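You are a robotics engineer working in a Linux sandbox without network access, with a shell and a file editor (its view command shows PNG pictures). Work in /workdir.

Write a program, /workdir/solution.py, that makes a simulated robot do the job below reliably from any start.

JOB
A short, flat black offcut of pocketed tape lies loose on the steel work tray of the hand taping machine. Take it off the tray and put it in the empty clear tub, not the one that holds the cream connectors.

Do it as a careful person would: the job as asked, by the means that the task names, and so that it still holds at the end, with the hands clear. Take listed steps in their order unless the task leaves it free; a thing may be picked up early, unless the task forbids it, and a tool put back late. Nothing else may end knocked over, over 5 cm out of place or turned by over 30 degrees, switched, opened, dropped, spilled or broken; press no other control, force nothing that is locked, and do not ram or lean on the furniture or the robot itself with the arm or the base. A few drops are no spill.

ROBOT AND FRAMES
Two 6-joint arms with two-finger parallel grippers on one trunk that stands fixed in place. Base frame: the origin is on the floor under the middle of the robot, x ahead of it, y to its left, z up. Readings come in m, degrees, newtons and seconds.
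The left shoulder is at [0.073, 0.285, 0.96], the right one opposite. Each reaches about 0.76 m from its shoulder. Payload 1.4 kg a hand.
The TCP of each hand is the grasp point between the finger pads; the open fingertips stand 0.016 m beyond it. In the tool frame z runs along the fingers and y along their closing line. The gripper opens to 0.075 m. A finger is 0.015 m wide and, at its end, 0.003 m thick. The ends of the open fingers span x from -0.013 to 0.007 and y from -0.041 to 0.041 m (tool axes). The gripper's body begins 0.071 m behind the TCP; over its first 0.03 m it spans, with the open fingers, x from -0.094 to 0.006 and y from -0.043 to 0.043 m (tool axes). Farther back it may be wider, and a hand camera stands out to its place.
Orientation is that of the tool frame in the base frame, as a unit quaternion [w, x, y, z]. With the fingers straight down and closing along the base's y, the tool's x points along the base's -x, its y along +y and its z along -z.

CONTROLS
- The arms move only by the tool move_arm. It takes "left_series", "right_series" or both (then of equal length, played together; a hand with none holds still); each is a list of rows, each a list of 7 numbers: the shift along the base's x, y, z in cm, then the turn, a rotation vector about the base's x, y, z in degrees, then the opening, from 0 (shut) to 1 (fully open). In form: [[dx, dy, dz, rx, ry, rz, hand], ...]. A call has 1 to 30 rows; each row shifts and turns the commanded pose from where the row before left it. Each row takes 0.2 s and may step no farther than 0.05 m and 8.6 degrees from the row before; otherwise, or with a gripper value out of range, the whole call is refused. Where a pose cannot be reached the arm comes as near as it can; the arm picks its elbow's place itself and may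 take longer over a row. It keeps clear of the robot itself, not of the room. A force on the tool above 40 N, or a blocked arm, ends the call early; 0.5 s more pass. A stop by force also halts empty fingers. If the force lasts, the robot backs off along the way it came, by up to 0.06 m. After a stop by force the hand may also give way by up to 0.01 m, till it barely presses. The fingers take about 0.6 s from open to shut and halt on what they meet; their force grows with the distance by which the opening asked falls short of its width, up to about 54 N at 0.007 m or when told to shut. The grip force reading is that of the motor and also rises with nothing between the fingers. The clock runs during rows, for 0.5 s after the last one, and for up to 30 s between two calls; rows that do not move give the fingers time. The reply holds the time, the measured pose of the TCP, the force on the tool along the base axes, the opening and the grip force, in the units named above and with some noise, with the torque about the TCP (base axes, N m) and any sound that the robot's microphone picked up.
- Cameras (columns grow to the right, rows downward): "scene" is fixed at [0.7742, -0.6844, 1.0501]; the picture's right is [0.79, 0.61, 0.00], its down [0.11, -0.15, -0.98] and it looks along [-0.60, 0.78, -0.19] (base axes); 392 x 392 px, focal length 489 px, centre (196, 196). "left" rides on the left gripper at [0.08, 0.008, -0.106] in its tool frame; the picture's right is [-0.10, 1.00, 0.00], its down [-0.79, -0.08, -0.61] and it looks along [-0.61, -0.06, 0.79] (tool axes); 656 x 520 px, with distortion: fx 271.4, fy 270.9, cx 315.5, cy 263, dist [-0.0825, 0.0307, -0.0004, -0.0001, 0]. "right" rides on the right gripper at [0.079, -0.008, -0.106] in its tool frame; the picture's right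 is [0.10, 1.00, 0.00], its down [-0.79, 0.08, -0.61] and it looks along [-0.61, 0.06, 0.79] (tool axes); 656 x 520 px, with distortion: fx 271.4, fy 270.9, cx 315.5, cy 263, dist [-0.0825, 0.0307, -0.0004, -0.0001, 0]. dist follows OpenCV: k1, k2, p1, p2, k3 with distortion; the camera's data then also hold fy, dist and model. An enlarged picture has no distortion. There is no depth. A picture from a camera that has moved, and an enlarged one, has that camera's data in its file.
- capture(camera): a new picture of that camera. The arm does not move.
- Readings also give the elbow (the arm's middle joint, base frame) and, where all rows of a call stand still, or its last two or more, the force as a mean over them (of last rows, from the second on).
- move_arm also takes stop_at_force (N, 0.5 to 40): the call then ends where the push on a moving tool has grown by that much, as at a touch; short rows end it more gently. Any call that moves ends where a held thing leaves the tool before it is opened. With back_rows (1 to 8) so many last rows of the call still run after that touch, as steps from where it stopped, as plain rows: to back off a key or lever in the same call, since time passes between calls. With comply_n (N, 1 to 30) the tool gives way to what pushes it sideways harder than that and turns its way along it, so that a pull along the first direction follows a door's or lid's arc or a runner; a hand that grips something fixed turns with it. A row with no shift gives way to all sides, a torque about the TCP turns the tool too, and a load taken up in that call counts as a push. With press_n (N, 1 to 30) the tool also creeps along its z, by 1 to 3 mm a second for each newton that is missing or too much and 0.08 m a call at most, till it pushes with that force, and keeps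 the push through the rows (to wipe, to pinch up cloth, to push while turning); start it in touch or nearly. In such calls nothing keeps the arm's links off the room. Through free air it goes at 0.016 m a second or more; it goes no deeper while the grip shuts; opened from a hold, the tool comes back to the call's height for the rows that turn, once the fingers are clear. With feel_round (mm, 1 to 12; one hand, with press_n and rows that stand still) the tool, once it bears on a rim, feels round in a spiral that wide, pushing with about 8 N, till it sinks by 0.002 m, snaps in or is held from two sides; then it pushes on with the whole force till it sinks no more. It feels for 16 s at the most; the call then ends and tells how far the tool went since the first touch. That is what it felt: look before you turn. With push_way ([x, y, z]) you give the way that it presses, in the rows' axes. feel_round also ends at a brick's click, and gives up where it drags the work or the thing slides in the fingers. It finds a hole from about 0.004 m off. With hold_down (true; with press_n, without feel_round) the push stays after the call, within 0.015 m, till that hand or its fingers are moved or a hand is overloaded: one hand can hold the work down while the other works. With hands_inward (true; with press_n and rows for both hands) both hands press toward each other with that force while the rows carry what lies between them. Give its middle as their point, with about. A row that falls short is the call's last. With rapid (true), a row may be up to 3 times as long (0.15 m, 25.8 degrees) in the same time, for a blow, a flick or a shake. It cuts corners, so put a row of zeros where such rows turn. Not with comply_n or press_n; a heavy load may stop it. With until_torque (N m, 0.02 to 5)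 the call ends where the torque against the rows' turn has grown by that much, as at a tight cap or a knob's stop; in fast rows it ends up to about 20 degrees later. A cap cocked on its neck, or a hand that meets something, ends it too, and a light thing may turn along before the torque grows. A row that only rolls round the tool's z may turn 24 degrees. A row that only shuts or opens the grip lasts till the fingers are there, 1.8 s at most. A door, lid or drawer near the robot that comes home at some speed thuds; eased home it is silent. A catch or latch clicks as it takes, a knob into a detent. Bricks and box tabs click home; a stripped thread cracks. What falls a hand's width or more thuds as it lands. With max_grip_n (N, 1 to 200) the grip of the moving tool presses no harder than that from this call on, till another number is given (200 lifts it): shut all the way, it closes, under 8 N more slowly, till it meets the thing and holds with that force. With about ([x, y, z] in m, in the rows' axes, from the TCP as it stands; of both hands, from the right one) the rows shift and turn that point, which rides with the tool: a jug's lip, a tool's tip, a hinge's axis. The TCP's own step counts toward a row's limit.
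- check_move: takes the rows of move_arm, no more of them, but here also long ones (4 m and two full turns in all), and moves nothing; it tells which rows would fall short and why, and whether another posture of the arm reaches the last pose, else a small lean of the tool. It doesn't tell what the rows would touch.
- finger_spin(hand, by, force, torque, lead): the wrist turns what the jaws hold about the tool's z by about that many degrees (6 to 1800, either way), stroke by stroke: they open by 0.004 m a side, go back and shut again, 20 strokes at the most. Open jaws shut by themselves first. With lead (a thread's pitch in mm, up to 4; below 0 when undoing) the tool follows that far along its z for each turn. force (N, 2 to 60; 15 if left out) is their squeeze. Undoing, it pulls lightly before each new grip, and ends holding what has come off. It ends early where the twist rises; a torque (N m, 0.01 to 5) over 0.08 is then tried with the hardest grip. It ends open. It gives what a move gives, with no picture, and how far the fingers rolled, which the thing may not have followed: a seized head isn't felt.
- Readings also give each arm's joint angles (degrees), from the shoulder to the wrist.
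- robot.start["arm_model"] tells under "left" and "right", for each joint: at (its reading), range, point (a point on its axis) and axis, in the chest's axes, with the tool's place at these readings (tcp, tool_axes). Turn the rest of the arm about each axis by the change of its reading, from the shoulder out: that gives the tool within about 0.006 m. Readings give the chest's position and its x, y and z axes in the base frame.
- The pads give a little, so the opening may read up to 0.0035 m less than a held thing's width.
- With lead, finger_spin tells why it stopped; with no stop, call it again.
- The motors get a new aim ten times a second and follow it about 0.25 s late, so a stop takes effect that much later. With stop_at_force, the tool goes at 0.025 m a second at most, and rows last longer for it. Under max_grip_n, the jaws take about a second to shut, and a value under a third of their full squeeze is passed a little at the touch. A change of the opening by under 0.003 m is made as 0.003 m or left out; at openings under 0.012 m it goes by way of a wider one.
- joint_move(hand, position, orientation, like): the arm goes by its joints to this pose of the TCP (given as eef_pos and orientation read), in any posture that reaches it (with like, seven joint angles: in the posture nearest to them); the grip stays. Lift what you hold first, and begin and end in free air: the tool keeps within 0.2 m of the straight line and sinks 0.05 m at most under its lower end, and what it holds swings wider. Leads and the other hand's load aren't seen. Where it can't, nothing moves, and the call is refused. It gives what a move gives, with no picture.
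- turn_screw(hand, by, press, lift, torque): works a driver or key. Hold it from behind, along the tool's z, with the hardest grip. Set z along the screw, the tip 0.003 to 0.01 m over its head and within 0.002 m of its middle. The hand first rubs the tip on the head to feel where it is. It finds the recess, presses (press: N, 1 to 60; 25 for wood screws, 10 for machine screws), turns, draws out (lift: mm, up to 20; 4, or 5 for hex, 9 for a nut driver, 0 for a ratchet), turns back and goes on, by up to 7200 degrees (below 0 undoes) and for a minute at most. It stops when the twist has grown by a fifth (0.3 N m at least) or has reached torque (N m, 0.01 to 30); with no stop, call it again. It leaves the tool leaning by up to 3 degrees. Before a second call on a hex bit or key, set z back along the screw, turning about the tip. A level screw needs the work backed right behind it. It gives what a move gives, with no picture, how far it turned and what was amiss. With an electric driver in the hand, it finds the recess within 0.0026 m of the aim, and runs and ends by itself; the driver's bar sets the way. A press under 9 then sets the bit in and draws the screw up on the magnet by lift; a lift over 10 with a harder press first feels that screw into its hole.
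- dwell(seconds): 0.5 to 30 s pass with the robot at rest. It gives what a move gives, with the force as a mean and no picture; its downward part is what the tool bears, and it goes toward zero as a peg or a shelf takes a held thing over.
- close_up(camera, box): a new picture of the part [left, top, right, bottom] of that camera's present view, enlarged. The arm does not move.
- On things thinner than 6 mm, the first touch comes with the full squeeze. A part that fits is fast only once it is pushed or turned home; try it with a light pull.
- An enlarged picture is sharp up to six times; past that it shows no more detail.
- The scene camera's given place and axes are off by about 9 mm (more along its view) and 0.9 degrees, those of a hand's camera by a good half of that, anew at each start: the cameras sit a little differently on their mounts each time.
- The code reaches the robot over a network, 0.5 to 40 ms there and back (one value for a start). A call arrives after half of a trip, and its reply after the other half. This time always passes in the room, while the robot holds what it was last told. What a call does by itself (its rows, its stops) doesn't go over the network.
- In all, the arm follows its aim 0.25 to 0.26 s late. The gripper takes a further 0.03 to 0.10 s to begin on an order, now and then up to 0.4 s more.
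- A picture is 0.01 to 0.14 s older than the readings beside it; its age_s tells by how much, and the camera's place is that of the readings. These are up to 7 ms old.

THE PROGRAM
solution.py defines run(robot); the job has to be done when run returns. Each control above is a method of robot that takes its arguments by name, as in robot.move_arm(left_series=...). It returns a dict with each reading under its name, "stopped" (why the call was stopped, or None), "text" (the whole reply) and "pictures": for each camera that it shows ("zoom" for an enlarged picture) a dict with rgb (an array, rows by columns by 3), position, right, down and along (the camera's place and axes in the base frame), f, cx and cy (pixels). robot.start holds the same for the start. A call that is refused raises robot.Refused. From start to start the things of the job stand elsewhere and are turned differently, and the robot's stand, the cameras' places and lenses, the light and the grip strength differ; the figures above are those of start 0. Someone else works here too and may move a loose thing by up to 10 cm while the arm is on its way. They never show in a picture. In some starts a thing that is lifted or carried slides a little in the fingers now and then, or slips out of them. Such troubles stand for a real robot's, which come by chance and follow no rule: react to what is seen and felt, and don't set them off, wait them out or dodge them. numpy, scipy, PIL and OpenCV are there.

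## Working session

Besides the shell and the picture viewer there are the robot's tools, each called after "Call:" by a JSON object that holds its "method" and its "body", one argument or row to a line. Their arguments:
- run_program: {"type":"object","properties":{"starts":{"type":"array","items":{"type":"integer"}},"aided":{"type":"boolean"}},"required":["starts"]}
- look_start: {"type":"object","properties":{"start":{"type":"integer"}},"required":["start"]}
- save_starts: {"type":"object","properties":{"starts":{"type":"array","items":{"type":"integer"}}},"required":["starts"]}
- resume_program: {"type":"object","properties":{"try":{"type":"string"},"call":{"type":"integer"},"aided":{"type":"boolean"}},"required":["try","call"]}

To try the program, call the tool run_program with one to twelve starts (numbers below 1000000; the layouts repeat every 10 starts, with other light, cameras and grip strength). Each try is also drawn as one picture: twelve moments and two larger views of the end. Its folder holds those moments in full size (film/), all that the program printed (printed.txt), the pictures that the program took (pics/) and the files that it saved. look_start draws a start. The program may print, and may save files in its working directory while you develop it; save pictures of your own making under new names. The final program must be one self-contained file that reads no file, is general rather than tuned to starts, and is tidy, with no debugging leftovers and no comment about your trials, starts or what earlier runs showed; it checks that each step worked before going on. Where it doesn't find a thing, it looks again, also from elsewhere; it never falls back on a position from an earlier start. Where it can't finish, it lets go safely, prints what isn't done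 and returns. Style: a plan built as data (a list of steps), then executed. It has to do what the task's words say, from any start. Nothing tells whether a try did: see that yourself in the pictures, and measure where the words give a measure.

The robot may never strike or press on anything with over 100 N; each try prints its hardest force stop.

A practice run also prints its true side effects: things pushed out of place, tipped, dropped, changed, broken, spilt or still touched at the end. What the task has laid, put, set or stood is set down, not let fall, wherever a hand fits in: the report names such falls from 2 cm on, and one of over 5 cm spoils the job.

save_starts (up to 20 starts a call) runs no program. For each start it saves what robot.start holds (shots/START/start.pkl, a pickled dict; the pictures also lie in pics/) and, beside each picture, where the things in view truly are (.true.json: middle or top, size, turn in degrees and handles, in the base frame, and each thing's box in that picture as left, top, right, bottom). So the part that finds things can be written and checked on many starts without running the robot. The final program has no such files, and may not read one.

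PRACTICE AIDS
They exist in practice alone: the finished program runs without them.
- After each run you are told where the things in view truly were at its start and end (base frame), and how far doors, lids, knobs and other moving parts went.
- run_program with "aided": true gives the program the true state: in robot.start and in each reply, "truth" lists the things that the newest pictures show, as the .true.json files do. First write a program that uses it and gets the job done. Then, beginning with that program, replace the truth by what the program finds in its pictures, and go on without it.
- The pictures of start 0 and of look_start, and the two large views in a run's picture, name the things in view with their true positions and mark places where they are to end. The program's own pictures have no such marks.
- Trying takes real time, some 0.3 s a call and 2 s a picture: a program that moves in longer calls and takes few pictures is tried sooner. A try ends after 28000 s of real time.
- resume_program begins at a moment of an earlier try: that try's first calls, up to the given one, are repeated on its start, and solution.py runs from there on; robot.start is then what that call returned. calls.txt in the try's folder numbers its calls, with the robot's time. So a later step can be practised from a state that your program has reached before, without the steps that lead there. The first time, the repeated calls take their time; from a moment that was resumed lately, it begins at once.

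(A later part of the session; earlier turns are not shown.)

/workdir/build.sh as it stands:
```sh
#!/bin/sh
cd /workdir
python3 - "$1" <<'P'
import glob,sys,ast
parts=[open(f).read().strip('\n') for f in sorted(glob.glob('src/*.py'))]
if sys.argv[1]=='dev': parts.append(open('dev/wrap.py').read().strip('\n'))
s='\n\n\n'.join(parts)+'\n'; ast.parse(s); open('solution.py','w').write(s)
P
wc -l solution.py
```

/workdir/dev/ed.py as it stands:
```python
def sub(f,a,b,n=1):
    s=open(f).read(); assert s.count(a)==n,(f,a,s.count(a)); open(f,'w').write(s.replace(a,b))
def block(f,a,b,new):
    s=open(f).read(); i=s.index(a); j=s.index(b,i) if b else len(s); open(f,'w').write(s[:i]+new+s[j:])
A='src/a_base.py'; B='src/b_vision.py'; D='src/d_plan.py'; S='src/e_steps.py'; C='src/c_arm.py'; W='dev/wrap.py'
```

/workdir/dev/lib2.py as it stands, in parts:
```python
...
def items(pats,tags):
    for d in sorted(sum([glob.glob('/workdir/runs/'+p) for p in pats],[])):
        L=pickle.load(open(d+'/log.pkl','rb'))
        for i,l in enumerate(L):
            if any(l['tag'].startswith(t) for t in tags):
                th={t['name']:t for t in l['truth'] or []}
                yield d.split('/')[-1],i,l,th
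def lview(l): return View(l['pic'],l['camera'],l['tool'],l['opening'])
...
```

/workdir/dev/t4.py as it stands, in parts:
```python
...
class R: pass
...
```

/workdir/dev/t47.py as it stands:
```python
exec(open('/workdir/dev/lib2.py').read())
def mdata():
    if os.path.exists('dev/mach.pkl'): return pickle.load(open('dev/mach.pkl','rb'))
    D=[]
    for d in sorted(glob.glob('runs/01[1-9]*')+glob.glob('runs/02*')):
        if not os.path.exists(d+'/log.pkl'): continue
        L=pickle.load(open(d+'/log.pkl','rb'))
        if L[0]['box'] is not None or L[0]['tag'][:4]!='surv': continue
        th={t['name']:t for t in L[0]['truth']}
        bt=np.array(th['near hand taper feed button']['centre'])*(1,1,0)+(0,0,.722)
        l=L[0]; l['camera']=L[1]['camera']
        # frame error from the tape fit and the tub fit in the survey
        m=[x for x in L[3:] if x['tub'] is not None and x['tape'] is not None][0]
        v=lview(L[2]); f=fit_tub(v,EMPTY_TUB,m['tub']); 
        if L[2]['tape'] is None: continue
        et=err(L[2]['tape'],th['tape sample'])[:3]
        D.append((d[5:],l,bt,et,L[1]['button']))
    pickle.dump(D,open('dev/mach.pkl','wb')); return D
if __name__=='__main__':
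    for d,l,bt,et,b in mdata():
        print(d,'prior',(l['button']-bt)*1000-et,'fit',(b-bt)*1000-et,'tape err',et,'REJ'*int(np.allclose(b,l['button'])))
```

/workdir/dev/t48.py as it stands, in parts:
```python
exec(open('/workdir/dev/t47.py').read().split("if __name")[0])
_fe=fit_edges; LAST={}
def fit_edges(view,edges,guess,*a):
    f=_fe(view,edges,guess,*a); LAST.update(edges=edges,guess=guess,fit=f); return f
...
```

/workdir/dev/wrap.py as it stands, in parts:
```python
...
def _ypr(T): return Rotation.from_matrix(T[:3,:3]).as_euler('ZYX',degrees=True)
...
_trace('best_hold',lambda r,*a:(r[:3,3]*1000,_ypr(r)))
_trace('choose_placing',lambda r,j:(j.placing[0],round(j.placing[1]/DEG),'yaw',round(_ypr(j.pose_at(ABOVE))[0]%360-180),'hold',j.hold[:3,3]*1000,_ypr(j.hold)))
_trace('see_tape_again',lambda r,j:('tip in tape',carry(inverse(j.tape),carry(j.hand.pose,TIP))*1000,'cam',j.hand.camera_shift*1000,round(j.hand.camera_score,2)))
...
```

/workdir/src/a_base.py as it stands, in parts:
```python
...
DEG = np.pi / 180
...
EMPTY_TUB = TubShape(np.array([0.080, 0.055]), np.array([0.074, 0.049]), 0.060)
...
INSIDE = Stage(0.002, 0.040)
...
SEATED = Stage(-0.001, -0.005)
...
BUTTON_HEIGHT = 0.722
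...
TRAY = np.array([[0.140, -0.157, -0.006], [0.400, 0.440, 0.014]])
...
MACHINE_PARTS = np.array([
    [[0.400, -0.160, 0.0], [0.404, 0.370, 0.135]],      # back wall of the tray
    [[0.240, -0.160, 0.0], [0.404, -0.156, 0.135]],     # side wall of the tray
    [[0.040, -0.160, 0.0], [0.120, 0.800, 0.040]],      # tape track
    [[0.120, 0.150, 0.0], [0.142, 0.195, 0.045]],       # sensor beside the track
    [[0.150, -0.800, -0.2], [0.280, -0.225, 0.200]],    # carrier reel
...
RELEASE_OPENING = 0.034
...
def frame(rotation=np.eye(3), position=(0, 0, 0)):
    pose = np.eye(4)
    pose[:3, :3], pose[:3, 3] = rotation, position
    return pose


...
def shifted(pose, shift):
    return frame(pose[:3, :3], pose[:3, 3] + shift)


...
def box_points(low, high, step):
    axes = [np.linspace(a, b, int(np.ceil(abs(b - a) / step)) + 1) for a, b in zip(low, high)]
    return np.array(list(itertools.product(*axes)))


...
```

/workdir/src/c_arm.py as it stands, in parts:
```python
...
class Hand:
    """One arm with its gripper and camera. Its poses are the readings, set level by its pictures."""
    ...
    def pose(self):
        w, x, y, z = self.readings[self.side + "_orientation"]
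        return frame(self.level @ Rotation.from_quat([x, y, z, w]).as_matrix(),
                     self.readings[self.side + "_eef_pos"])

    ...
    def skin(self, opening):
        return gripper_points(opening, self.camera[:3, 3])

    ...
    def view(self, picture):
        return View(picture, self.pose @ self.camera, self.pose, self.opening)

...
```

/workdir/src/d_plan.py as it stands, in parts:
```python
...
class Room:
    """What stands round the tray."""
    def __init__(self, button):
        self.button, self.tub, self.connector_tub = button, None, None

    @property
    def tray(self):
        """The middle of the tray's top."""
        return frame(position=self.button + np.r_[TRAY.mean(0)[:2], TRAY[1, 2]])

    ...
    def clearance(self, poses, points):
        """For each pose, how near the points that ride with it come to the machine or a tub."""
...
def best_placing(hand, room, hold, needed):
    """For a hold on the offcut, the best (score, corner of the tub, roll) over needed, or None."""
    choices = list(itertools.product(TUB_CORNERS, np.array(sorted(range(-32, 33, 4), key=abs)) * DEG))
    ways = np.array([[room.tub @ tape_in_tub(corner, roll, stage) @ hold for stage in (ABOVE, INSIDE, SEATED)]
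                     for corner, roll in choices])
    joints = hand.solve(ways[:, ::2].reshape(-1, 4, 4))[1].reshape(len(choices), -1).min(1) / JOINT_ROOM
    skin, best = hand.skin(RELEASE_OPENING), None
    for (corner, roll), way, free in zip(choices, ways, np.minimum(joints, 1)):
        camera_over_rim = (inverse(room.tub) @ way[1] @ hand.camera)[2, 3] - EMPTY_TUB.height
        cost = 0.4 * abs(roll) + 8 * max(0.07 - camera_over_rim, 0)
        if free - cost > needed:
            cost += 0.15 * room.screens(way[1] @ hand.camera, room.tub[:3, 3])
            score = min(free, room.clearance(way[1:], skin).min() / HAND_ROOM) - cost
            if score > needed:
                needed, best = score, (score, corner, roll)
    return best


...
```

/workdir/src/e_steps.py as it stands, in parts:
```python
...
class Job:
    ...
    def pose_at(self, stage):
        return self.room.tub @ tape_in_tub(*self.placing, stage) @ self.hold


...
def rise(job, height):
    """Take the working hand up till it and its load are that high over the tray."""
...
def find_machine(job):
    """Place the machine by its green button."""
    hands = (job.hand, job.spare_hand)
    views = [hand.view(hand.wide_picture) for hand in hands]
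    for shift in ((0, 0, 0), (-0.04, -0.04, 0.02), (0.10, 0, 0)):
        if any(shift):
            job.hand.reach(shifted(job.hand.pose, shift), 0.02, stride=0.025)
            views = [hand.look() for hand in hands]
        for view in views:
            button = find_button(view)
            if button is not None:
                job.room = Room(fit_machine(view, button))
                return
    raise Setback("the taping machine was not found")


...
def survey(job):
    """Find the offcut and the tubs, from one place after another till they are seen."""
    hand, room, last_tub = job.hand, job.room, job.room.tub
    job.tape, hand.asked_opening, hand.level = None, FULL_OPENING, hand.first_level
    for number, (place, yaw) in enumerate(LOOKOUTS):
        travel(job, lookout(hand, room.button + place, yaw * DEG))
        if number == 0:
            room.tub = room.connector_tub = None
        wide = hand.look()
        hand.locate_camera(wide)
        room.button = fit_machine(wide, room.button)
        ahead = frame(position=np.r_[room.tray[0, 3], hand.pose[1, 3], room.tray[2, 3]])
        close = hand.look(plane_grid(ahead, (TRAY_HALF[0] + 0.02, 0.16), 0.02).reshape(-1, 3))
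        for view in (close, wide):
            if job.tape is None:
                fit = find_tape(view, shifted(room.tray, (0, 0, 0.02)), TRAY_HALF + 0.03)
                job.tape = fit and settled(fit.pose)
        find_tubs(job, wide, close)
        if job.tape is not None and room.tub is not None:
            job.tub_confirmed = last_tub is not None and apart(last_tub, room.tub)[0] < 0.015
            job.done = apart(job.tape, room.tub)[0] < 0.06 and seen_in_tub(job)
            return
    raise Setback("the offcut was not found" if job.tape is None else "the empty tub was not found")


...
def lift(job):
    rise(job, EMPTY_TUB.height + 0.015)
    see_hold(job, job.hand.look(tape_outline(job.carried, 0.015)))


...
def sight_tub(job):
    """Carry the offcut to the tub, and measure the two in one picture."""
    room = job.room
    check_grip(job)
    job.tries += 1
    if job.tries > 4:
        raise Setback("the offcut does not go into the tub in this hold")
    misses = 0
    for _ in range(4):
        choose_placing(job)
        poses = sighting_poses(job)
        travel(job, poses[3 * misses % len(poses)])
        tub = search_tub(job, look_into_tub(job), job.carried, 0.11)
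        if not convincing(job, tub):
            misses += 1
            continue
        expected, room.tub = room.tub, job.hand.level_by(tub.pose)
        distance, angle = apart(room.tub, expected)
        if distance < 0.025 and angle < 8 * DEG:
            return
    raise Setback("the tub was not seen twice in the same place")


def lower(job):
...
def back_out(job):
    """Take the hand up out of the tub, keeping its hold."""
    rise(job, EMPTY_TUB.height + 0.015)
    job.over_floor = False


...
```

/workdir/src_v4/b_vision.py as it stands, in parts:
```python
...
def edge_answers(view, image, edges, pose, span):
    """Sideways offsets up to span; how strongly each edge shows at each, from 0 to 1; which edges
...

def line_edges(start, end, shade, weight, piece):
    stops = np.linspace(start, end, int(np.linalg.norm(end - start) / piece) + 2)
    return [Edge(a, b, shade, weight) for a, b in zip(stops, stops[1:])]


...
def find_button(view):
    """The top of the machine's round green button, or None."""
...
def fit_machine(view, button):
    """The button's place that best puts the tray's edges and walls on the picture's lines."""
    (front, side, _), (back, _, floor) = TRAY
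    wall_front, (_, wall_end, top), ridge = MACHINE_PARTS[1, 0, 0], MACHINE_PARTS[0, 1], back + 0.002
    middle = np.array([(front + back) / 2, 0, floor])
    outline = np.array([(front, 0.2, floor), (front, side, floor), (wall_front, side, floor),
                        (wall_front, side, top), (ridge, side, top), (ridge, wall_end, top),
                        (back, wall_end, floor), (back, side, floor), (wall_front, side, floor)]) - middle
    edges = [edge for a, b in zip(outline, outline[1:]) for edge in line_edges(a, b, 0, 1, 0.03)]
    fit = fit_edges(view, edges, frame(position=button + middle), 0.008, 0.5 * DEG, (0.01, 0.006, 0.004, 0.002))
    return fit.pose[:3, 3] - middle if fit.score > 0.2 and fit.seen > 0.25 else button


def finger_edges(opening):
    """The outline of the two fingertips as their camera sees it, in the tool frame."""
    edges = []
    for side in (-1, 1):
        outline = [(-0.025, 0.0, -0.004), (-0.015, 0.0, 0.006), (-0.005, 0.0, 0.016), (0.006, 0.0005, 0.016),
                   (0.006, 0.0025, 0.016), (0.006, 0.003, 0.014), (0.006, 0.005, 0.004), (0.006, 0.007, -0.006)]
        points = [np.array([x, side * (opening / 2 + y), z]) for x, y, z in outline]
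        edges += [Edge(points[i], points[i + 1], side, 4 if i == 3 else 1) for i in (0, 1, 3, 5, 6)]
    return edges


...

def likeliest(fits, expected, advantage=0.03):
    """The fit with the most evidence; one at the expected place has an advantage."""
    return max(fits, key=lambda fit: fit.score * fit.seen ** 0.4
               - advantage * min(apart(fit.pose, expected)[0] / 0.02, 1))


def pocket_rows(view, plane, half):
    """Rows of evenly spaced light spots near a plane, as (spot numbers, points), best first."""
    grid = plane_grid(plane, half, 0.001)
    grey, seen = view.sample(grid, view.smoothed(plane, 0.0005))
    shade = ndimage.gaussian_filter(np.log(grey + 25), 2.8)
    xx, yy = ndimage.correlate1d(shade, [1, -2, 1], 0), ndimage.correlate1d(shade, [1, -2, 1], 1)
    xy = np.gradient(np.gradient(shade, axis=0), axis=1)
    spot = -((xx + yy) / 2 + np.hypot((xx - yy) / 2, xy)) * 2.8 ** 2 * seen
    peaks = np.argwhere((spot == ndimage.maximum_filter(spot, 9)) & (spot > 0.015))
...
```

```bash
cd /workdir && cat > dev/t49.py <<'E'
exec(open('/workdir/dev/t47.py').read().split("if __name")[0])
def fits_machine(view, button):
    (front, side, _), (back, _, floor) = TRAY
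    wall_front, (_, wall_end, top), ridge = MACHINE_PARTS[1, 0, 0], MACHINE_PARTS[0, 1], back + 0.002
    middle = np.array([(front + back) / 2, 0, floor])
    outline = np.array([(front, 0.2, floor), (front, side, floor), (wall_front, side, floor),
                        (wall_front, side, top), (ridge, side, top), (ridge, wall_end, top),
                        (back, wall_end, floor), (back, side, floor), (wall_front, side, floor)]) - middle
    edges = [edge for a, b, s in zip(outline, outline[1:], SH) for edge in line_edges(a, b, s, 1, 0.03)]
    fits = [fit_edges(view, edges, frame(position=button + middle + (0,y,0)), 0.008, TS * DEG, RE) for y in (-.03,-.015,0,.015,.03)]
    out=[]
    for f in fits:
        o,a,s,_=edge_answers(view,view.grey,edges,f.pose,.008)
        out.append((f.score,(a[:,np.abs(o)<.0016].max(1)-np.median(a,axis=1))@s/s.sum(),f.pose[:3,3]-middle))
    return out
D=sorted(mdata(),key=lambda x:x[0][-1]); V=[lview(x[1]) for x in D]
for SH,TS,RE in [((1,1,0,0,0,0,0,-1),.5,(.01,.006,.004,.002)),((1,1,0,0,0,0,0,-1),1,(.006,.004,.003,.002)),((1,1,0,0,0,0,0,0),1,(.006,.004,.003,.002)),((1,1,0,0,0,0,0,-1),1,(.006,.004,.002,.001))]:
  A=[[(s,n,(p-bt)*1000-et) for s,n,p in fits_machine(v,l['button'])] for v,(d,l,bt,et,b) in zip(V,D)]
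  for k in (0,1):
    bad=[];mar=[];sc=[]
    for F,x in zip(A,D):
        F.sort(key=lambda f:-f[k]); wrong=[f for f in F if np.linalg.norm(f[2]-(1,-1,3))>6]
        if wrong and wrong[0] is F[0]: bad.append((x[0],F[0][2].round()))
        elif wrong: mar.append(F[0][k]-wrong[0][k])
        sc.append(F[0][k])
    print(SH,TS,RE,k,'min score %.2f'%min(sc),'margins',(np.percentile(mar,[0,10,50])*100),len(bad),bad[:5])
E
python3 dev/t49.py
```

```text
(1, 1, 0, 0, 0, 0, 0, -1) 0.5 (0.01, 0.006, 0.004, 0.002) 0 min score 0.29 margins [1.7 6.  8.7] 5 [('012_start50', array([  2., -16.,   8.])), ('018_start60', array([ 1.,  2., 13.])), ('018_start70', array([ 1.,  2., 10.])), ('019_start60', array([  1., -18.,  16.])), ('019_start80', array([  2., -20.,  11.]))]
(1, 1, 0, 0, 0, 0, 0, -1) 0.5 (0.01, 0.006, 0.004, 0.002) 1 min score 0.29 margins [ 2.7  3.9 10.5] 4 [('018_start60', array([ 1.,  2., 13.])), ('018_start70', array([2., 1., 9.])), ('019_start60', array([ 1.,  2., 13.])), ('019_start80', array([ 1.,  1., 10.]))]
(1, 1, 0, 0, 0, 0, 0, -1) 1 (0.006, 0.004, 0.003, 0.002) 0 min score 0.29 margins [2.5 4.1 9.4] 0 []
(1, 1, 0, 0, 0, 0, 0, -1) 1 (0.006, 0.004, 0.003, 0.002) 1 min score 0.30 margins [ 3.   4.6 10.5] 0 []
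(1, 1, 0, 0, 0, 0, 0, 0) 1 (0.006, 0.004, 0.003, 0.002) 0 min score 0.26 margins [0.9 3.2 8. ] 0 []
(1, 1, 0, 0, 0, 0, 0, 0) 1 (0.006, 0.004, 0.003, 0.002) 1 min score 0.29 margins [1.9 4.3 9.1] 0 []
(1, 1, 0, 0, 0, 0, 0, -1) 1 (0.006, 0.004, 0.002, 0.001) 0 min score 0.29 margins [3.  4.8 9.6] 0 []
(1, 1, 0, 0, 0, 0, 0, -1) 1 (0.006, 0.004, 0.002, 0.001) 1 min score 0.30 margins [ 3.8  5.4 11.1] 0 []
```

```bash
cd /workdir && cat > /tmp/e5.py <<'E'
exec(open('dev/ed.py').read())
block(B,"""    edges = [edge for a, b in zip(outline, outline[1:]) for edge in line_edges(a, b, 0, 1, 0.03)]""","def finger_edges","""    shades = (1, 1, 0, 0, 0, 0, 0, -1)    # the tray's floor is brighter than what borders it
    edges = [edge for a, b, shade in zip(outline, outline[1:], shades) for edge in line_edges(a, b, shade, 1, 0.03)]
    expected = frame(position=button + middle)
    fit = likeliest([fit_edges(view, edges, shifted(expected, (0, y, 0)), 0.008, DEG, (0.006, 0.004, 0.002, 0.001))
                     for y in np.linspace(-0.03, 0.03, 5)], expected, 0.015)
    return fit.pose[:3, 3] - middle if fit.score > 0.22 and fit.seen > 0.25 else button


""")
s=open(B).read(); i=s.index('def likeliest'); j=s.index('def pocket_rows'); lk=s[i:j]; s=s[:i]+s[j:]
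s=s.replace('def line_edges',lk+'def line_edges'); open(B,'w').write(s)
sub(D,"""        self.button, self.tub, self.connector_tub = button, None, None
""","""        self.button, self.tub, self.connector_tub = button, None, None
        self.failed_placings = []
""")
sub(D,"""        cost = 0.4 * abs(roll) + 8 * max(0.07 - camera_over_rim, 0)
""","""        failures = sum(np.all(corner == c) and abs(roll - r) < 6 * DEG for c, r in room.failed_placings)
        cost = 0.4 * abs(roll) + 8 * max(0.07 - camera_over_rim, 0) + 0.2 * failures
""")
sub(S,"""            room.tub = room.connector_tub = None
""","""            room.tub, room.connector_tub, room.failed_placings = None, None, []
""")
sub(S,"""    rise(job, EMPTY_TUB.height + 0.015)
    job.over_floor = False
""","""    job.room.failed_placings.append(job.placing)
    rise(job, EMPTY_TUB.height + 0.015)
    job.over_floor = False
""")
sub(S,'''"""Take the hand up out of the tub, keeping its hold."""''','''"""Take the hand up out of the tub, keeping its hold, to try another way in."""''')
sub(S,"""        if distance < 0.025 and angle < 8 * DEG:
            return
""","""        if distance < 0.025 and angle < 8 * DEG:
            if job.tries == 1:    # so small a shift of the untouched tub is the arm's error, and the walls share it
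                room.button = room.button + (room.tub - expected)[:3, 3]
            return
""")
E
python3 /tmp/e5.py && cat > dev/t50.py <<'E'
exec(open('/workdir/dev/t47.py').read().split("if __name")[0])
E=np.array([(fit_machine(lview(l),l['button'])-bt)*1000-et for d,l,bt,et,b in mdata()])
print(E.mean(0),E.min(0),E.max(0))
for d,i,l,th in items(['018*','019*','020*'],['surv']):
    if l['box'] is None and i>0 and 'near hand taper feed button' in th and l['tool'][1,3]>l['button'][1]+.05:
        bt=np.array(th['near hand taper feed button']['centre'])*(1,1,0)+(0,0,.722); print(d,i,(l['button']-bt)*1000,(fit_machine(lview(l),l['button'])-bt)*1000)
exec(open('/workdir/dev/t4.py').read().split("if __name")[0])
for n in range(20):
    r=R(); r.start=pickle.load(open('shots/%d/start.pkl'%n,'rb')); o=[]
    tj=[t for f in glob.glob('shots/%d/**/*.true.json'%n,recursive=True) for t in (lambda x:x if isinstance(x,list) else x.get('things',[]))(json.load(open(f))) if 'feed button' in t['name']]
    bt=np.array(tj[0]['centre'])*(1,1,0)+(0,0,.722)
    for side in('right','left'):
        h=Hand(r,side); v=h.view(h.wide_picture); b=find_button(v)
        if b is not None: o.append((side,((b-bt)*1000).round(),((fit_machine(v,b)-bt)*1000).round()))
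    print(n,*[' '.join(map(str,x)) for x in o])
E
python3 dev/t50.py
```

```text
[ 2.2 -1.2  1.7] [ 1.3 -2.4 -0.8] [3.3 0.9 5.3]
018_start60 68 [-2.3 10.4 14.6] [-4.9 42.9  0.1]
019_start90 3 [-1.7  6.6 12.7] [-4.2 32.2  0.5]
020_start90 3 [-2.  6. 13.] [-4.6 34.3  1. ]
0 right [5. 0. 0.] [  4. -22.  -1.] left [-1.  5.  0.] [-1.  4.  4.]
1 right [-5. -0.  0.] [ -2. -14.   6.] left [ 4. -1.  0.] [ 4. -1.  0.]
2 right [2. 9. 0.] [3. 8. 3.] left [-3. -0.  0.] [ 2. -9.  2.]
3 right [-1. -5.  0.] [ 1. -5. -1.] left [ 3. -4.  0.] [ 1. -4.  0.]
4 right [ 2. -1.  0.] [  3. -28.  -3.] left [-7.  4.  0.] [-8.  6. 10.]
5 right [ 2. -5.  0.] [  1. -30.   4.] left [ 6. -2.  0.] [ 6. -2.  0.]
6 right [-3. -2.  0.] [-1. -1.  2.] left [2. 3. 0.] [-2.  4.  2.]
7 right [ 9. -5.  0.] [ 8. -3. -2.] left [-1. -3.  0.] [-1.  3.  6.]
8 right [-1.  1.  0.] [-5. -5. 14.] left [-2. -7.  0.] [ -1. -10.   2.]
9 right [5. 2. 0.] [ 8.  7. -3.] left [-8. -2.  0.] [-7. -4.  3.]
10 right [2. 1. 0.] [  5. -41.   3.] left [-2. -2.  0.] [ 1. -5.  6.]
11 right [ 6. -1.  0.] [ 1. -8.  2.] left [ 3. -5.  0.] [ 3. -5.  0.]
12 right [4. 9. 0.] [ 5.  9. -1.] left [-1.  4.  0.] [ 3. -4.  0.]
13 right [-4. -5.  0.] [-1. -6.  3.] left [-5. -2.  0.] [ -1. -10.  -1.]
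14 right [ 1. -5.  0.] [ 2. -5.  2.] left [-1. -1.  0.] [ 2. -5.  4.]
15 right [4. 6. 0.] [7. 8. 1.] left [-2. -0.  0.] [-2. -0.  1.]
16 right [ 1. -6.  0.] [ 2. -6.  2.] left [-1.  3.  0.] [ 2. -7. -2.]
17 left [-0. -6.  0.] [-1.  1. 10.]
18 right [ 1. -0.  0.] [ -2. -11.  15.] left [-8. -1.  0.] [-8. -1.  8.]
19 right [-0.  2.  0.] [ 3. -3. -5.] left [3. 3. 0.] [1. 5. 7.]
```

```bash
cd /workdir && cat > /tmp/e6.py <<'E'
exec(open('dev/ed.py').read())
sub(S,"Room(fit_machine(view, button))","Room(button)")
sub(B,"""    fit = likeliest([fit_edges(view, edges, shifted(expected, (0, y, 0)), 0.008, DEG, (0.006, 0.004, 0.002, 0.001))
                     for y in np.linspace(-0.03, 0.03, 5)], expected, 0.015)
""","""    fits = [fit_edges(view, edges, shifted(expected, shift), 0.008, DEG, (0.006, 0.004, 0.002, 0.001))
            for shift in box_points((-0.008, -0.035, 0), (0.008, 0.035, 0), 0.018)]
    fit = likeliest(fits, expected, 0.015)
""")
E
python3 /tmp/e6.py && cat > dev/t50.py <<'E'
exec(open('/workdir/dev/t47.py').read().split("if __name")[0])
rng=np.random.default_rng(1); n=0
for d,l,bt,et,b in mdata():
    v=lview(l)
    for k in range(3):
        p=bt+np.r_[rng.uniform(-.012,.012,2),0]
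        e=(fit_machine(v,p)-bt)*1000-et; n+=1
        if np.linalg.norm(e-(2,-1,2))>5: print(d,(p-bt)*1000-et,e)
print(n)
E
time python3 dev/t50.py
```

```text
012_start52 [-16.1  -7.4   2.2] [-35.4   7.3  22.1]
012_start52 [-16.7 -15.4   2.2] [-35.7   7.6  22.4]
012_start52 [-20.8 -16.6   2.2] [-35.7   7.6  22.5]
018_start60 [ 14.1 -29.1   5.3] [ 2.1 -0.2  6.9]
018_start60 [ -3.6 -16.7   5.3] [1.8 0.6 8.4]
018_start67 [-12.5  -0.4   3.5] [-34.9   9.4  25.4]
019_start60 [ -5.1 -13.    5.1] [1.9 0.1 7.4]
020_start93 [-15.5  -9.4   3. ] [-35.3   7.8  23.1]
135
real	1m20.065s
user	1m2.231s
sys	0m20.146s
```

```bash
cd /workdir && cat > /tmp/e7.py <<'E'
exec(open('dev/ed.py').read())
sub(B,"box_points((-0.008, -0.035, 0), (0.008, 0.035, 0), 0.018)]","box_points((-0.002, -0.035, 0), (0.015, 0.035, 0), 0.018)]")
sub(B,"""    fit = likeliest(fits, expected, 0.015)
    return fit.pose[:3, 3] - middle if fit.score > 0.22 and fit.seen > 0.25 else button
""","""    fits = [fit for fit in fits if fit.score > 0.22 and fit.seen > 0.25
            and abs(fit.pose[2, 3] - BUTTON_HEIGHT - floor) < 0.016]
    return likeliest(fits, expected, 0.015).pose[:3, 3] - middle if fits else button
""")
E
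python3 /tmp/e7.py && sed -i 's/range(3)/range(5)/' dev/t50.py && time python3 dev/t50.py; grep -n -A22 'def fit_machine' src/b_vision.py
```

```text
018_start60 [  8.2 -24.3   5.3] [2.  0.  7.4]
018_start60 [ -9.4 -27.7   5.3] [ 2.  -0.2  7. ]
019_start60 [ -3.5 -21.5   5.1] [ 2.  -0.1  7.4]
225
181:def fit_machine(view, button):
182-    """The button's place that best puts the tray's edges and walls on the picture's lines."""
183-    (front, side, _), (back, _, floor) = TRAY
184-    wall_front, (_, wall_end, top), ridge = MACHINE_PARTS[1, 0, 0], MACHINE_PARTS[0, 1], back + 0.002
185-    middle = np.array([(front + back) / 2, 0, floor])
186-    outline = np.array([(front, 0.2, floor), (front, side, floor), (wall_front, side, floor),
187-                        (wall_front, side, top), (ridge, side, top), (ridge, wall_end, top),
188-                        (back, wall_end, floor), (back, side, floor), (wall_front, side, floor)]) - middle
189-    shades = (1, 1, 0, 0, 0, 0, 0, -1)    # the tray's floor is brighter than what borders it
190-    edges = [edge for a, b, shade in zip(outline, outline[1:], shades) for edge in line_edges(a, b, shade, 1, 0.03)]
191-    expected = frame(position=button + middle)
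192-    fits = [fit_edges(view, edges, shifted(expected, shift), 0.008, DEG, (0.006, 0.004, 0.002, 0.001))
193-            for shift in box_points((-0.002, -0.035, 0), (0.015, 0.035, 0), 0.018)]
194-    fits = [fit for fit in fits if fit.score > 0.22 and fit.seen > 0.25
195-            and abs(fit.pose[2, 3] - BUTTON_HEIGHT - floor) < 0.016]
196-    return likeliest(fits, expected, 0.015).pose[:3, 3] - middle if fits else button
197-
198-
199-def finger_edges(opening):
200-    """The outline of the two fingertips as their camera sees it, in the tool frame."""
201-    edges = []
202-    for side in (-1, 1):
203-        outline = [(-0.025, 0.0, -0.004), (-0.015, 0.0, 0.006), (-0.005, 0.0, 0.016), (0.006, 0.0005, 0.016),
real	2m17.204s
user	1m44.865s
sys	0m35.635s
```

```bash
cd /workdir && cat > /tmp/e8.py <<'E'
exec(open('dev/ed.py').read())
sub(S,"room.button = room.button + (room.tub - expected)[:3, 3]","room.button = room.button + room.tub[:3, 3] - (*expected[:2, 3], room.tray[2, 3])")
sub(W,"""'hold',j.hold[:3,3]*1000,_ypr(j.hold)))""","""'hold',j.hold[:3,3]*1000,_ypr(j.hold),'CLEAR',j.room.clearance([j.pose_at(INSIDE),j.pose_at(SEATED)],j.hand.skin(RELEASE_OPENING))*1000))""")
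E
python3 /tmp/e8.py && ./build.sh dev
```

```text
1447 solution.py
```

Call:
{"method": "run_program", "body": {
  "starts": [90,80,60,70,61],
  "aided": true
}}

```text
start 90: the program ran to its end; ended at 79 s after 39 calls; force stops 0; side effects: none; picture: runs/021_start90/film.png
truly, at the start (base frame, m): tape sample middle [0.38, -0.175, 0.739], turned -73.0 degrees; near hand taper reject tub middle [0.492, -0.16, 0.766], turned 96.0 degrees; bent-pin connector middle [0.418, 0.045, 0.747], turned -83.0 degrees; near hand taper feed button middle [0.198, -0.09, 0.718], slid to -0.0 (shut 0.0, open 0.004); bent-pin connector middle [0.418, 0.083, 0.747], turned -84.0 degrees; connector middle [0.413, 0.124, 0.747], turned -84.0 degrees; connector feed tub middle [0.44, 0.105, 0.758], turned -86.0 degrees; bent-pin connector middle [0.469, 0.048, 0.747], turned -95.0 degrees; bent-pin connector middle [0.466, 0.087, 0.747], turned -91.0 degrees; connector middle [0.411, 0.163, 0.747], turned -77.0 degrees; connector middle [0.462, 0.128, 0.747], turned -86.0 degrees; connector middle [0.461, 0.166, 0.747], turned -77.0 degrees
truly, at the end (base frame, m): tape sample middle [0.521, -0.114, 0.762], turned -112.0 degrees; near hand taper reject tub middle [0.52, -0.115, 0.766], turned 97.0 degrees; bent-pin connector middle [0.418, 0.045, 0.747], turned -83.0 degrees; bent-pin connector middle [0.469, 0.048, 0.747], turned -95.0 degrees; bent-pin connector middle [0.418, 0.083, 0.747], turned -84.0 degrees; bent-pin connector middle [0.466, 0.087, 0.747], turned -91.0 degrees; connector feed tub middle [0.44, 0.105, 0.758], turned -86.0 degrees; connector middle [0.413, 0.124, 0.747], turned -84.0 degrees; connector middle [0.462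, 0.128, 0.747], turned -86.0 degrees; near hand taper feed button middle [0.198, -0.09, 0.718], slid to -0.0 (shut 0.0, open 0.004); connector middle [0.411, 0.163, 0.747], turned -77.0 degrees; connector middle [0.461, 0.166, 0.747], turned -77.0 degrees
truly, parts that move: near hand taper feed button slides from 0 (shut) to 4 (open) mm: -0 at the start, -0 to -0 on the way, -0 at the end; near hand taper power switch turns from -25 (shut) to 25 (open) degrees: 25 at the start, 25 to 25 on the way, 25 at the end; near hand taper heat dial turns from 0 (shut) to 210 (open) degrees: 140 at the start, 140 to 140 on the way, 140 at the end
SETBACKS ['the tub has moved'] True

start 80: the program ran to its end; ended at 70 s after 34 calls; force stops 0; side effects: none; picture: runs/021_start80/film.png
truly, at the start (base frame, m): tape sample middle [0.38, -0.175, 0.739], turned -73.0 degrees; near hand taper reject tub middle [0.492, -0.16, 0.766], turned 96.0 degrees; bent-pin connector middle [0.418, 0.045, 0.747], turned -83.0 degrees; bent-pin connector middle [0.418, 0.083, 0.747], turned -84.0 degrees; near hand taper feed button middle [0.198, -0.09, 0.718], slid to -0.0 (shut 0.0, open 0.004); connector middle [0.413, 0.124, 0.747], turned -84.0 degrees; connector feed tub middle [0.44, 0.105, 0.758], turned -86.0 degrees; bent-pin connector middle [0.469, 0.048, 0.747], turned -95.0 degrees; bent-pin connector middle [0.466, 0.087, 0.747], turned -91.0 degrees; connector middle [0.411, 0.163, 0.747], turned -77.0 degrees; connector middle [0.462, 0.128, 0.747], turned -86.0 degrees; connector middle [0.461, 0.166, 0.747], turned -77.0 degrees; near hand taper carrier tape reel middle [0.404, -0.65, 0.75], turned to 0.0 degrees (shut 0.0, open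 360.0)
truly, at the end (base frame, m): tape sample middle [0.488, -0.156, 0.762], turned 126.0 degrees; near hand taper reject tub middle [0.486, -0.155, 0.766], turned 96.0 degrees; bent-pin connector middle [0.418, 0.045, 0.747], turned -83.0 degrees; bent-pin connector middle [0.469, 0.048, 0.747], turned -95.0 degrees; bent-pin connector middle [0.418, 0.083, 0.747], turned -84.0 degrees; bent-pin connector middle [0.466, 0.087, 0.747], turned -91.0 degrees; connector feed tub middle [0.44, 0.105, 0.758], turned -86.0 degrees; connector middle [0.413, 0.124, 0.747], turned -84.0 degrees; near hand taper feed button middle [0.198, -0.09, 0.718], slid to -0.0 (shut 0.0, open 0.004); connector middle [0.462, 0.128, 0.747], turned -86.0 degrees; connector middle [0.411, 0.163, 0.747], turned -77.0 degrees; connector middle [0.461, 0.166, 0.747], turned -77.0 degrees
truly, parts that move: near hand taper feed button slides from 0 (shut) to 4 (open) mm: -0 at the start, -0 to -0 on the way, -0 at the end; near hand taper carrier tape reel turns from 0 (shut) to 360 (open) degrees: 0 at the start, 0 to 0 on the way, 0 at the end; near hand taper power switch turns from -25 (shut) to 25 (open) degrees: 25 at the start, 25 to 25 on the way, 25 at the end; near hand taper heat dial turns from 0 (shut) to 210 (open) degrees: 140 at the start, 140 to 140 on the way, 140 at the end
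SETBACKS [] True

start 60: the program ran to its end; ended at 68 s after 33 calls; force stops 0; side effects: none; picture: runs/021_start60/film.png
truly, at the start (base frame, m): tape sample middle [0.38, -0.175, 0.739], turned -73.0 degrees; near hand taper reject tub middle [0.492, -0.16, 0.766], turned 96.0 degrees; bent-pin connector middle [0.418, 0.045, 0.747], turned -83.0 degrees; near hand taper feed button middle [0.198, -0.09, 0.718], slid to -0.0 (shut 0.0, open 0.004); bent-pin connector middle [0.418, 0.083, 0.747], turned -84.0 degrees; connector middle [0.413, 0.124, 0.747], turned -84.0 degrees; connector feed tub middle [0.44, 0.105, 0.758], turned -86.0 degrees; bent-pin connector middle [0.469, 0.048, 0.747], turned -95.0 degrees; bent-pin connector middle [0.466, 0.087, 0.747], turned -91.0 degrees; connector middle [0.411, 0.163, 0.747], turned -77.0 degrees; connector middle [0.462, 0.128, 0.747], turned -86.0 degrees; connector middle [0.461, 0.166, 0.747], turned -77.0 degrees; near hand taper carrier tape reel middle [0.404, -0.65, 0.75], turned to 0.0 degrees (shut 0.0, open 360.0)
truly, at the end (base frame, m): tape sample middle [0.489, -0.157, 0.762], turned 126.0 degrees; near hand taper reject tub middle [0.487, -0.156, 0.766], turned 97.0 degrees; bent-pin connector middle [0.418, 0.045, 0.747], turned -83.0 degrees; bent-pin connector middle [0.469, 0.048, 0.747], turned -95.0 degrees; bent-pin connector middle [0.418, 0.083, 0.747], turned -84.0 degrees; bent-pin connector middle [0.466, 0.087, 0.747], turned -91.0 degrees; connector feed tub middle [0.44, 0.105, 0.758], turned -86.0 degrees; connector middle [0.413, 0.124, 0.747], turned -84.0 degrees; near hand taper feed button middle [0.198, -0.09, 0.718], slid to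 -0.0 (shut 0.0, open 0.004); connector middle [0.462, 0.128, 0.747], turned -86.0 degrees; connector middle [0.411, 0.163, 0.747], turned -77.0 degrees; connector middle [0.461, 0.166, 0.747], turned -77.0 degrees
truly, parts that move: near hand taper feed button slides from 0 (shut) to 4 (open) mm: -0 at the start, -0 to -0 on the way, -0 at the end; near hand taper carrier tape reel turns from 0 (shut) to 360 (open) degrees: 0 at the start, 0 to 0 on the way, 0 at the end; near hand taper power switch turns from -25 (shut) to 25 (open) degrees: 25 at the start, 25 to 25 on the way, 25 at the end; near hand taper heat dial turns from 0 (shut) to 210 (open) degrees: 140 at the start, 140 to 140 on the way, 140 at the end
SETBACKS [] True

start 70: the program ran to its end; ended at 60 s after 33 calls; force stops 0; side effects: none; picture: runs/021_start70/film.png
truly, at the start (base frame, m): tape sample middle [0.38, -0.175, 0.739], turned -73.0 degrees; near hand taper reject tub middle [0.492, -0.16, 0.766], turned 96.0 degrees; bent-pin connector middle [0.418, 0.045, 0.747], turned -83.0 degrees; bent-pin connector middle [0.418, 0.083, 0.747], turned -84.0 degrees; near hand taper feed button middle [0.198, -0.09, 0.718], slid to -0.0 (shut 0.0, open 0.004); connector middle [0.413, 0.124, 0.747], turned -84.0 degrees; connector feed tub middle [0.44, 0.105, 0.758], turned -86.0 degrees; bent-pin connector middle [0.469, 0.048, 0.747], turned -95.0 degrees; connector middle [0.411, 0.163, 0.747], turned -77.0 degrees; bent-pin connector middle [0.466, 0.087, 0.747], turned -91.0 degrees; connector middle [0.462, 0.128, 0.747], turned -86.0 degrees; connector middle [0.461, 0.166, 0.747], turned -77.0 degrees; near hand taper carrier tape reel middle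 [0.404, -0.65, 0.75], turned to 0.0 degrees (shut 0.0, open 360.0)
truly, at the end (base frame, m): tape sample middle [0.491, -0.158, 0.762], turned -54.0 degrees; near hand taper reject tub middle [0.489, -0.157, 0.766], turned 96.0 degrees; bent-pin connector middle [0.418, 0.045, 0.747], turned -83.0 degrees; bent-pin connector middle [0.469, 0.048, 0.747], turned -95.0 degrees; bent-pin connector middle [0.418, 0.083, 0.747], turned -84.0 degrees; bent-pin connector middle [0.466, 0.087, 0.747], turned -91.0 degrees; connector feed tub middle [0.44, 0.105, 0.758], turned -86.0 degrees; connector middle [0.413, 0.124, 0.747], turned -84.0 degrees; near hand taper feed button middle [0.198, -0.09, 0.718], slid to -0.0 (shut 0.0, open 0.004); connector middle [0.462, 0.128, 0.747], turned -86.0 degrees; connector middle [0.411, 0.163, 0.747], turned -77.0 degrees; connector middle [0.461, 0.166, 0.747], turned -77.0 degrees; near hand taper heat dial middle [0.469, 0.57, 0.825], turned to 140.0 degrees (shut 0.0, open 210.0)
truly, parts that move: near hand taper feed button slides from 0 (shut) to 4 (open) mm: -0 at the start, -0 to -0 on the way, -0 at the end; near hand taper carrier tape reel turns from 0 (shut) to 360 (open) degrees: 0 at the start, 0 to 0 on the way, 0 at the end; near hand taper heat dial turns from 0 (shut) to 210 (open) degrees: 140 at the start, 140 to 140 on the way, 140 at the end
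SETBACKS [] True

start 61: the program ran to its end; ended at 65 s after 34 calls; force stops 0; side effects: none; picture: runs/021_start61/film.png
truly, at the start (base frame, m): tape sample middle [0.427, -0.08, 0.739], turned 103.0 degrees; near hand taper reject tub middle [0.573, -0.095, 0.766], turned -98.0 degrees; near hand taper feed button middle [0.248, -0.04, 0.718], slid to -0.0 (shut 0.0, open 0.004); bent-pin connector middle [0.468, 0.12, 0.747], turned -83.0 degrees; bent-pin connector middle [0.468, 0.158, 0.747], turned -84.0 degrees; connector middle [0.463, 0.199, 0.747], turned -84.0 degrees; connector feed tub middle [0.49, 0.18, 0.758], turned -86.0 degrees; bent-pin connector middle [0.519, 0.123, 0.747], turned -95.0 degrees; connector middle [0.461, 0.238, 0.747], turned -77.0 degrees; bent-pin connector middle [0.516, 0.162, 0.747], turned -91.0 degrees; connector middle [0.512, 0.203, 0.747], turned -86.0 degrees; connector middle [0.511, 0.241, 0.747], turned -77.0 degrees
truly, at the end (base frame, m): tape sample middle [0.573, -0.096, 0.762], turned -128.0 degrees; near hand taper reject tub middle [0.571, -0.097, 0.766], turned -98.0 degrees; bent-pin connector middle [0.468, 0.12, 0.747], turned -83.0 degrees; bent-pin connector middle [0.519, 0.123, 0.747], turned -95.0 degrees; bent-pin connector middle [0.468, 0.158, 0.747], turned -84.0 degrees; bent-pin connector middle [0.516, 0.162, 0.747], turned -91.0 degrees; connector feed tub middle [0.49, 0.18, 0.758], turned -86.0 degrees; near hand taper feed button middle [0.248, -0.04, 0.718], slid to -0.0 (shut 0.0, open 0.004); connector middle [0.463, 0.199, 0.747], turned -84.0 degrees; connector middle [0.512, 0.203, 0.747], turned -86.0 degrees; connector middle [0.461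, 0.238, 0.747], turned -77.0 degrees; connector middle [0.511, 0.241, 0.747], turned -77.0 degrees
truly, parts that move: near hand taper feed button slides from 0 (shut) to 4 (open) mm: -0 at the start, -0 to -0 on the way, -0 at the end
SETBACKS [] True
```

```bash
cd /workdir && for d in runs/021_*; do echo $d; grep -E 'best_hold|choose_placing' $d/log.txt | sed -E "s/array\(//g; s/  +/ /g; s/[')]//g"; grep MISS $d/log.txt | sed -E 's/ +/ /g; s/MISS //' | tr '\n' ' '; echo; done
```

```text
runs/021_start60
 best_hold ([-2.6, 0. , 13.8], [180., 11., 180.] (0.9s
 choose_placing ([1, 1], 8, yaw, -55, hold, [ 2.1, -0.1, 17. ], [ 0.8, 7.9, 180. ], CLEAR, [32.8, 15.9] (0.0s
 [-1.5 0.2 0.5] Fz 1.2  [-0.3 0.6 -1.2] Fz -0.2  [-1.1 -0.1 -1.6] Fz 1.4  [-0.5 1.4 -1.9] Fz 0.7  [ 0.4 -1.4 4.3] Fz 3.4 
runs/021_start61
 best_hold ([36.1, -0. , 13.9], [180., 16., 180.] (2.9s
 choose_placing ([-1, 1], 20, yaw, 62, hold, [-37.4, -0.2, 15.4], [ 2.1, 15.7, 180. ], CLEAR, [21.5, 9.8] (0.1s
 [-1.1 -1.1 1.1] Fz 0.9  [ 0.1 -0.2 -1.3] Fz -0.5  [-0.8 -0.6 0.3] Fz -1.6  [-1.2 -1. 5.1] Fz 2.2  [-0.8 -1.7 4.8] Fz 3.3 
runs/021_start70
 best_hold ([ 3.9, 0. , 13.9], [ 0., 16., 180.] (0.7s
 choose_placing ([1, 1], 8, yaw, -55, hold, [ 5.1, 0.5, 17.2], [ -0.7, 18.8, 180. ], CLEAR, [34.1, 13.8] (0.0s
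 [-1.6 -1.7 4.9] Fz 1.3  [ 0.6 0.9 -1.5] Fz 2.2  [-0.8 2. -3.9] Fz 1.6  [ 0.8 -0.3 0.5] Fz 0.3  [ 0.1 -1.4 5. ] Fz 3.6 
runs/021_start80
 best_hold ([ 2.6, 0. , 13.8], [ 0., 11., 180.] (0.9s
 choose_placing ([1, 1], 8, yaw, -56, hold, [ 1.1, -0.1, 16.3], [ 0.3, 6.5, 180. ], CLEAR, [32.2, 13.2] (0.1s
 [-0.2 -0.9 -1.2] Fz 1.4  [-0.1 -0.3 -0.7] Fz 0.9  [-1.5 0.1 -1.3] Fz 2.0  [ 1.7 1.6 -2.1] Fz 0.4  [ 1.4 -0.2 3.5] Fz 3.1 
runs/021_start90
 best_hold ([ 2.6, 0. , 13.8], [ 0., 11., 180.] (0.9s
 best_hold ([10.5, -0. , 13. ], [180., 0., 180.] (1.6s
 choose_placing ([-1, 1], 8, yaw, 68, hold, [-12.1, -0.5, 15.2], [ 0.6, -2.8, 180. ], CLEAR, [31.3, 14.4] (0.1s
 [-2.1 -0.2 2.1] Fz 1.8  [-0.3 1.9 -9.2] Fz 1.1  [ 1. 1.6 -8.3] Fz 0.1  [ 0.2 -0.4 -1.5] Fz -1.0  [ 0.1 -0.7 1.8] Fz 1.2 
```

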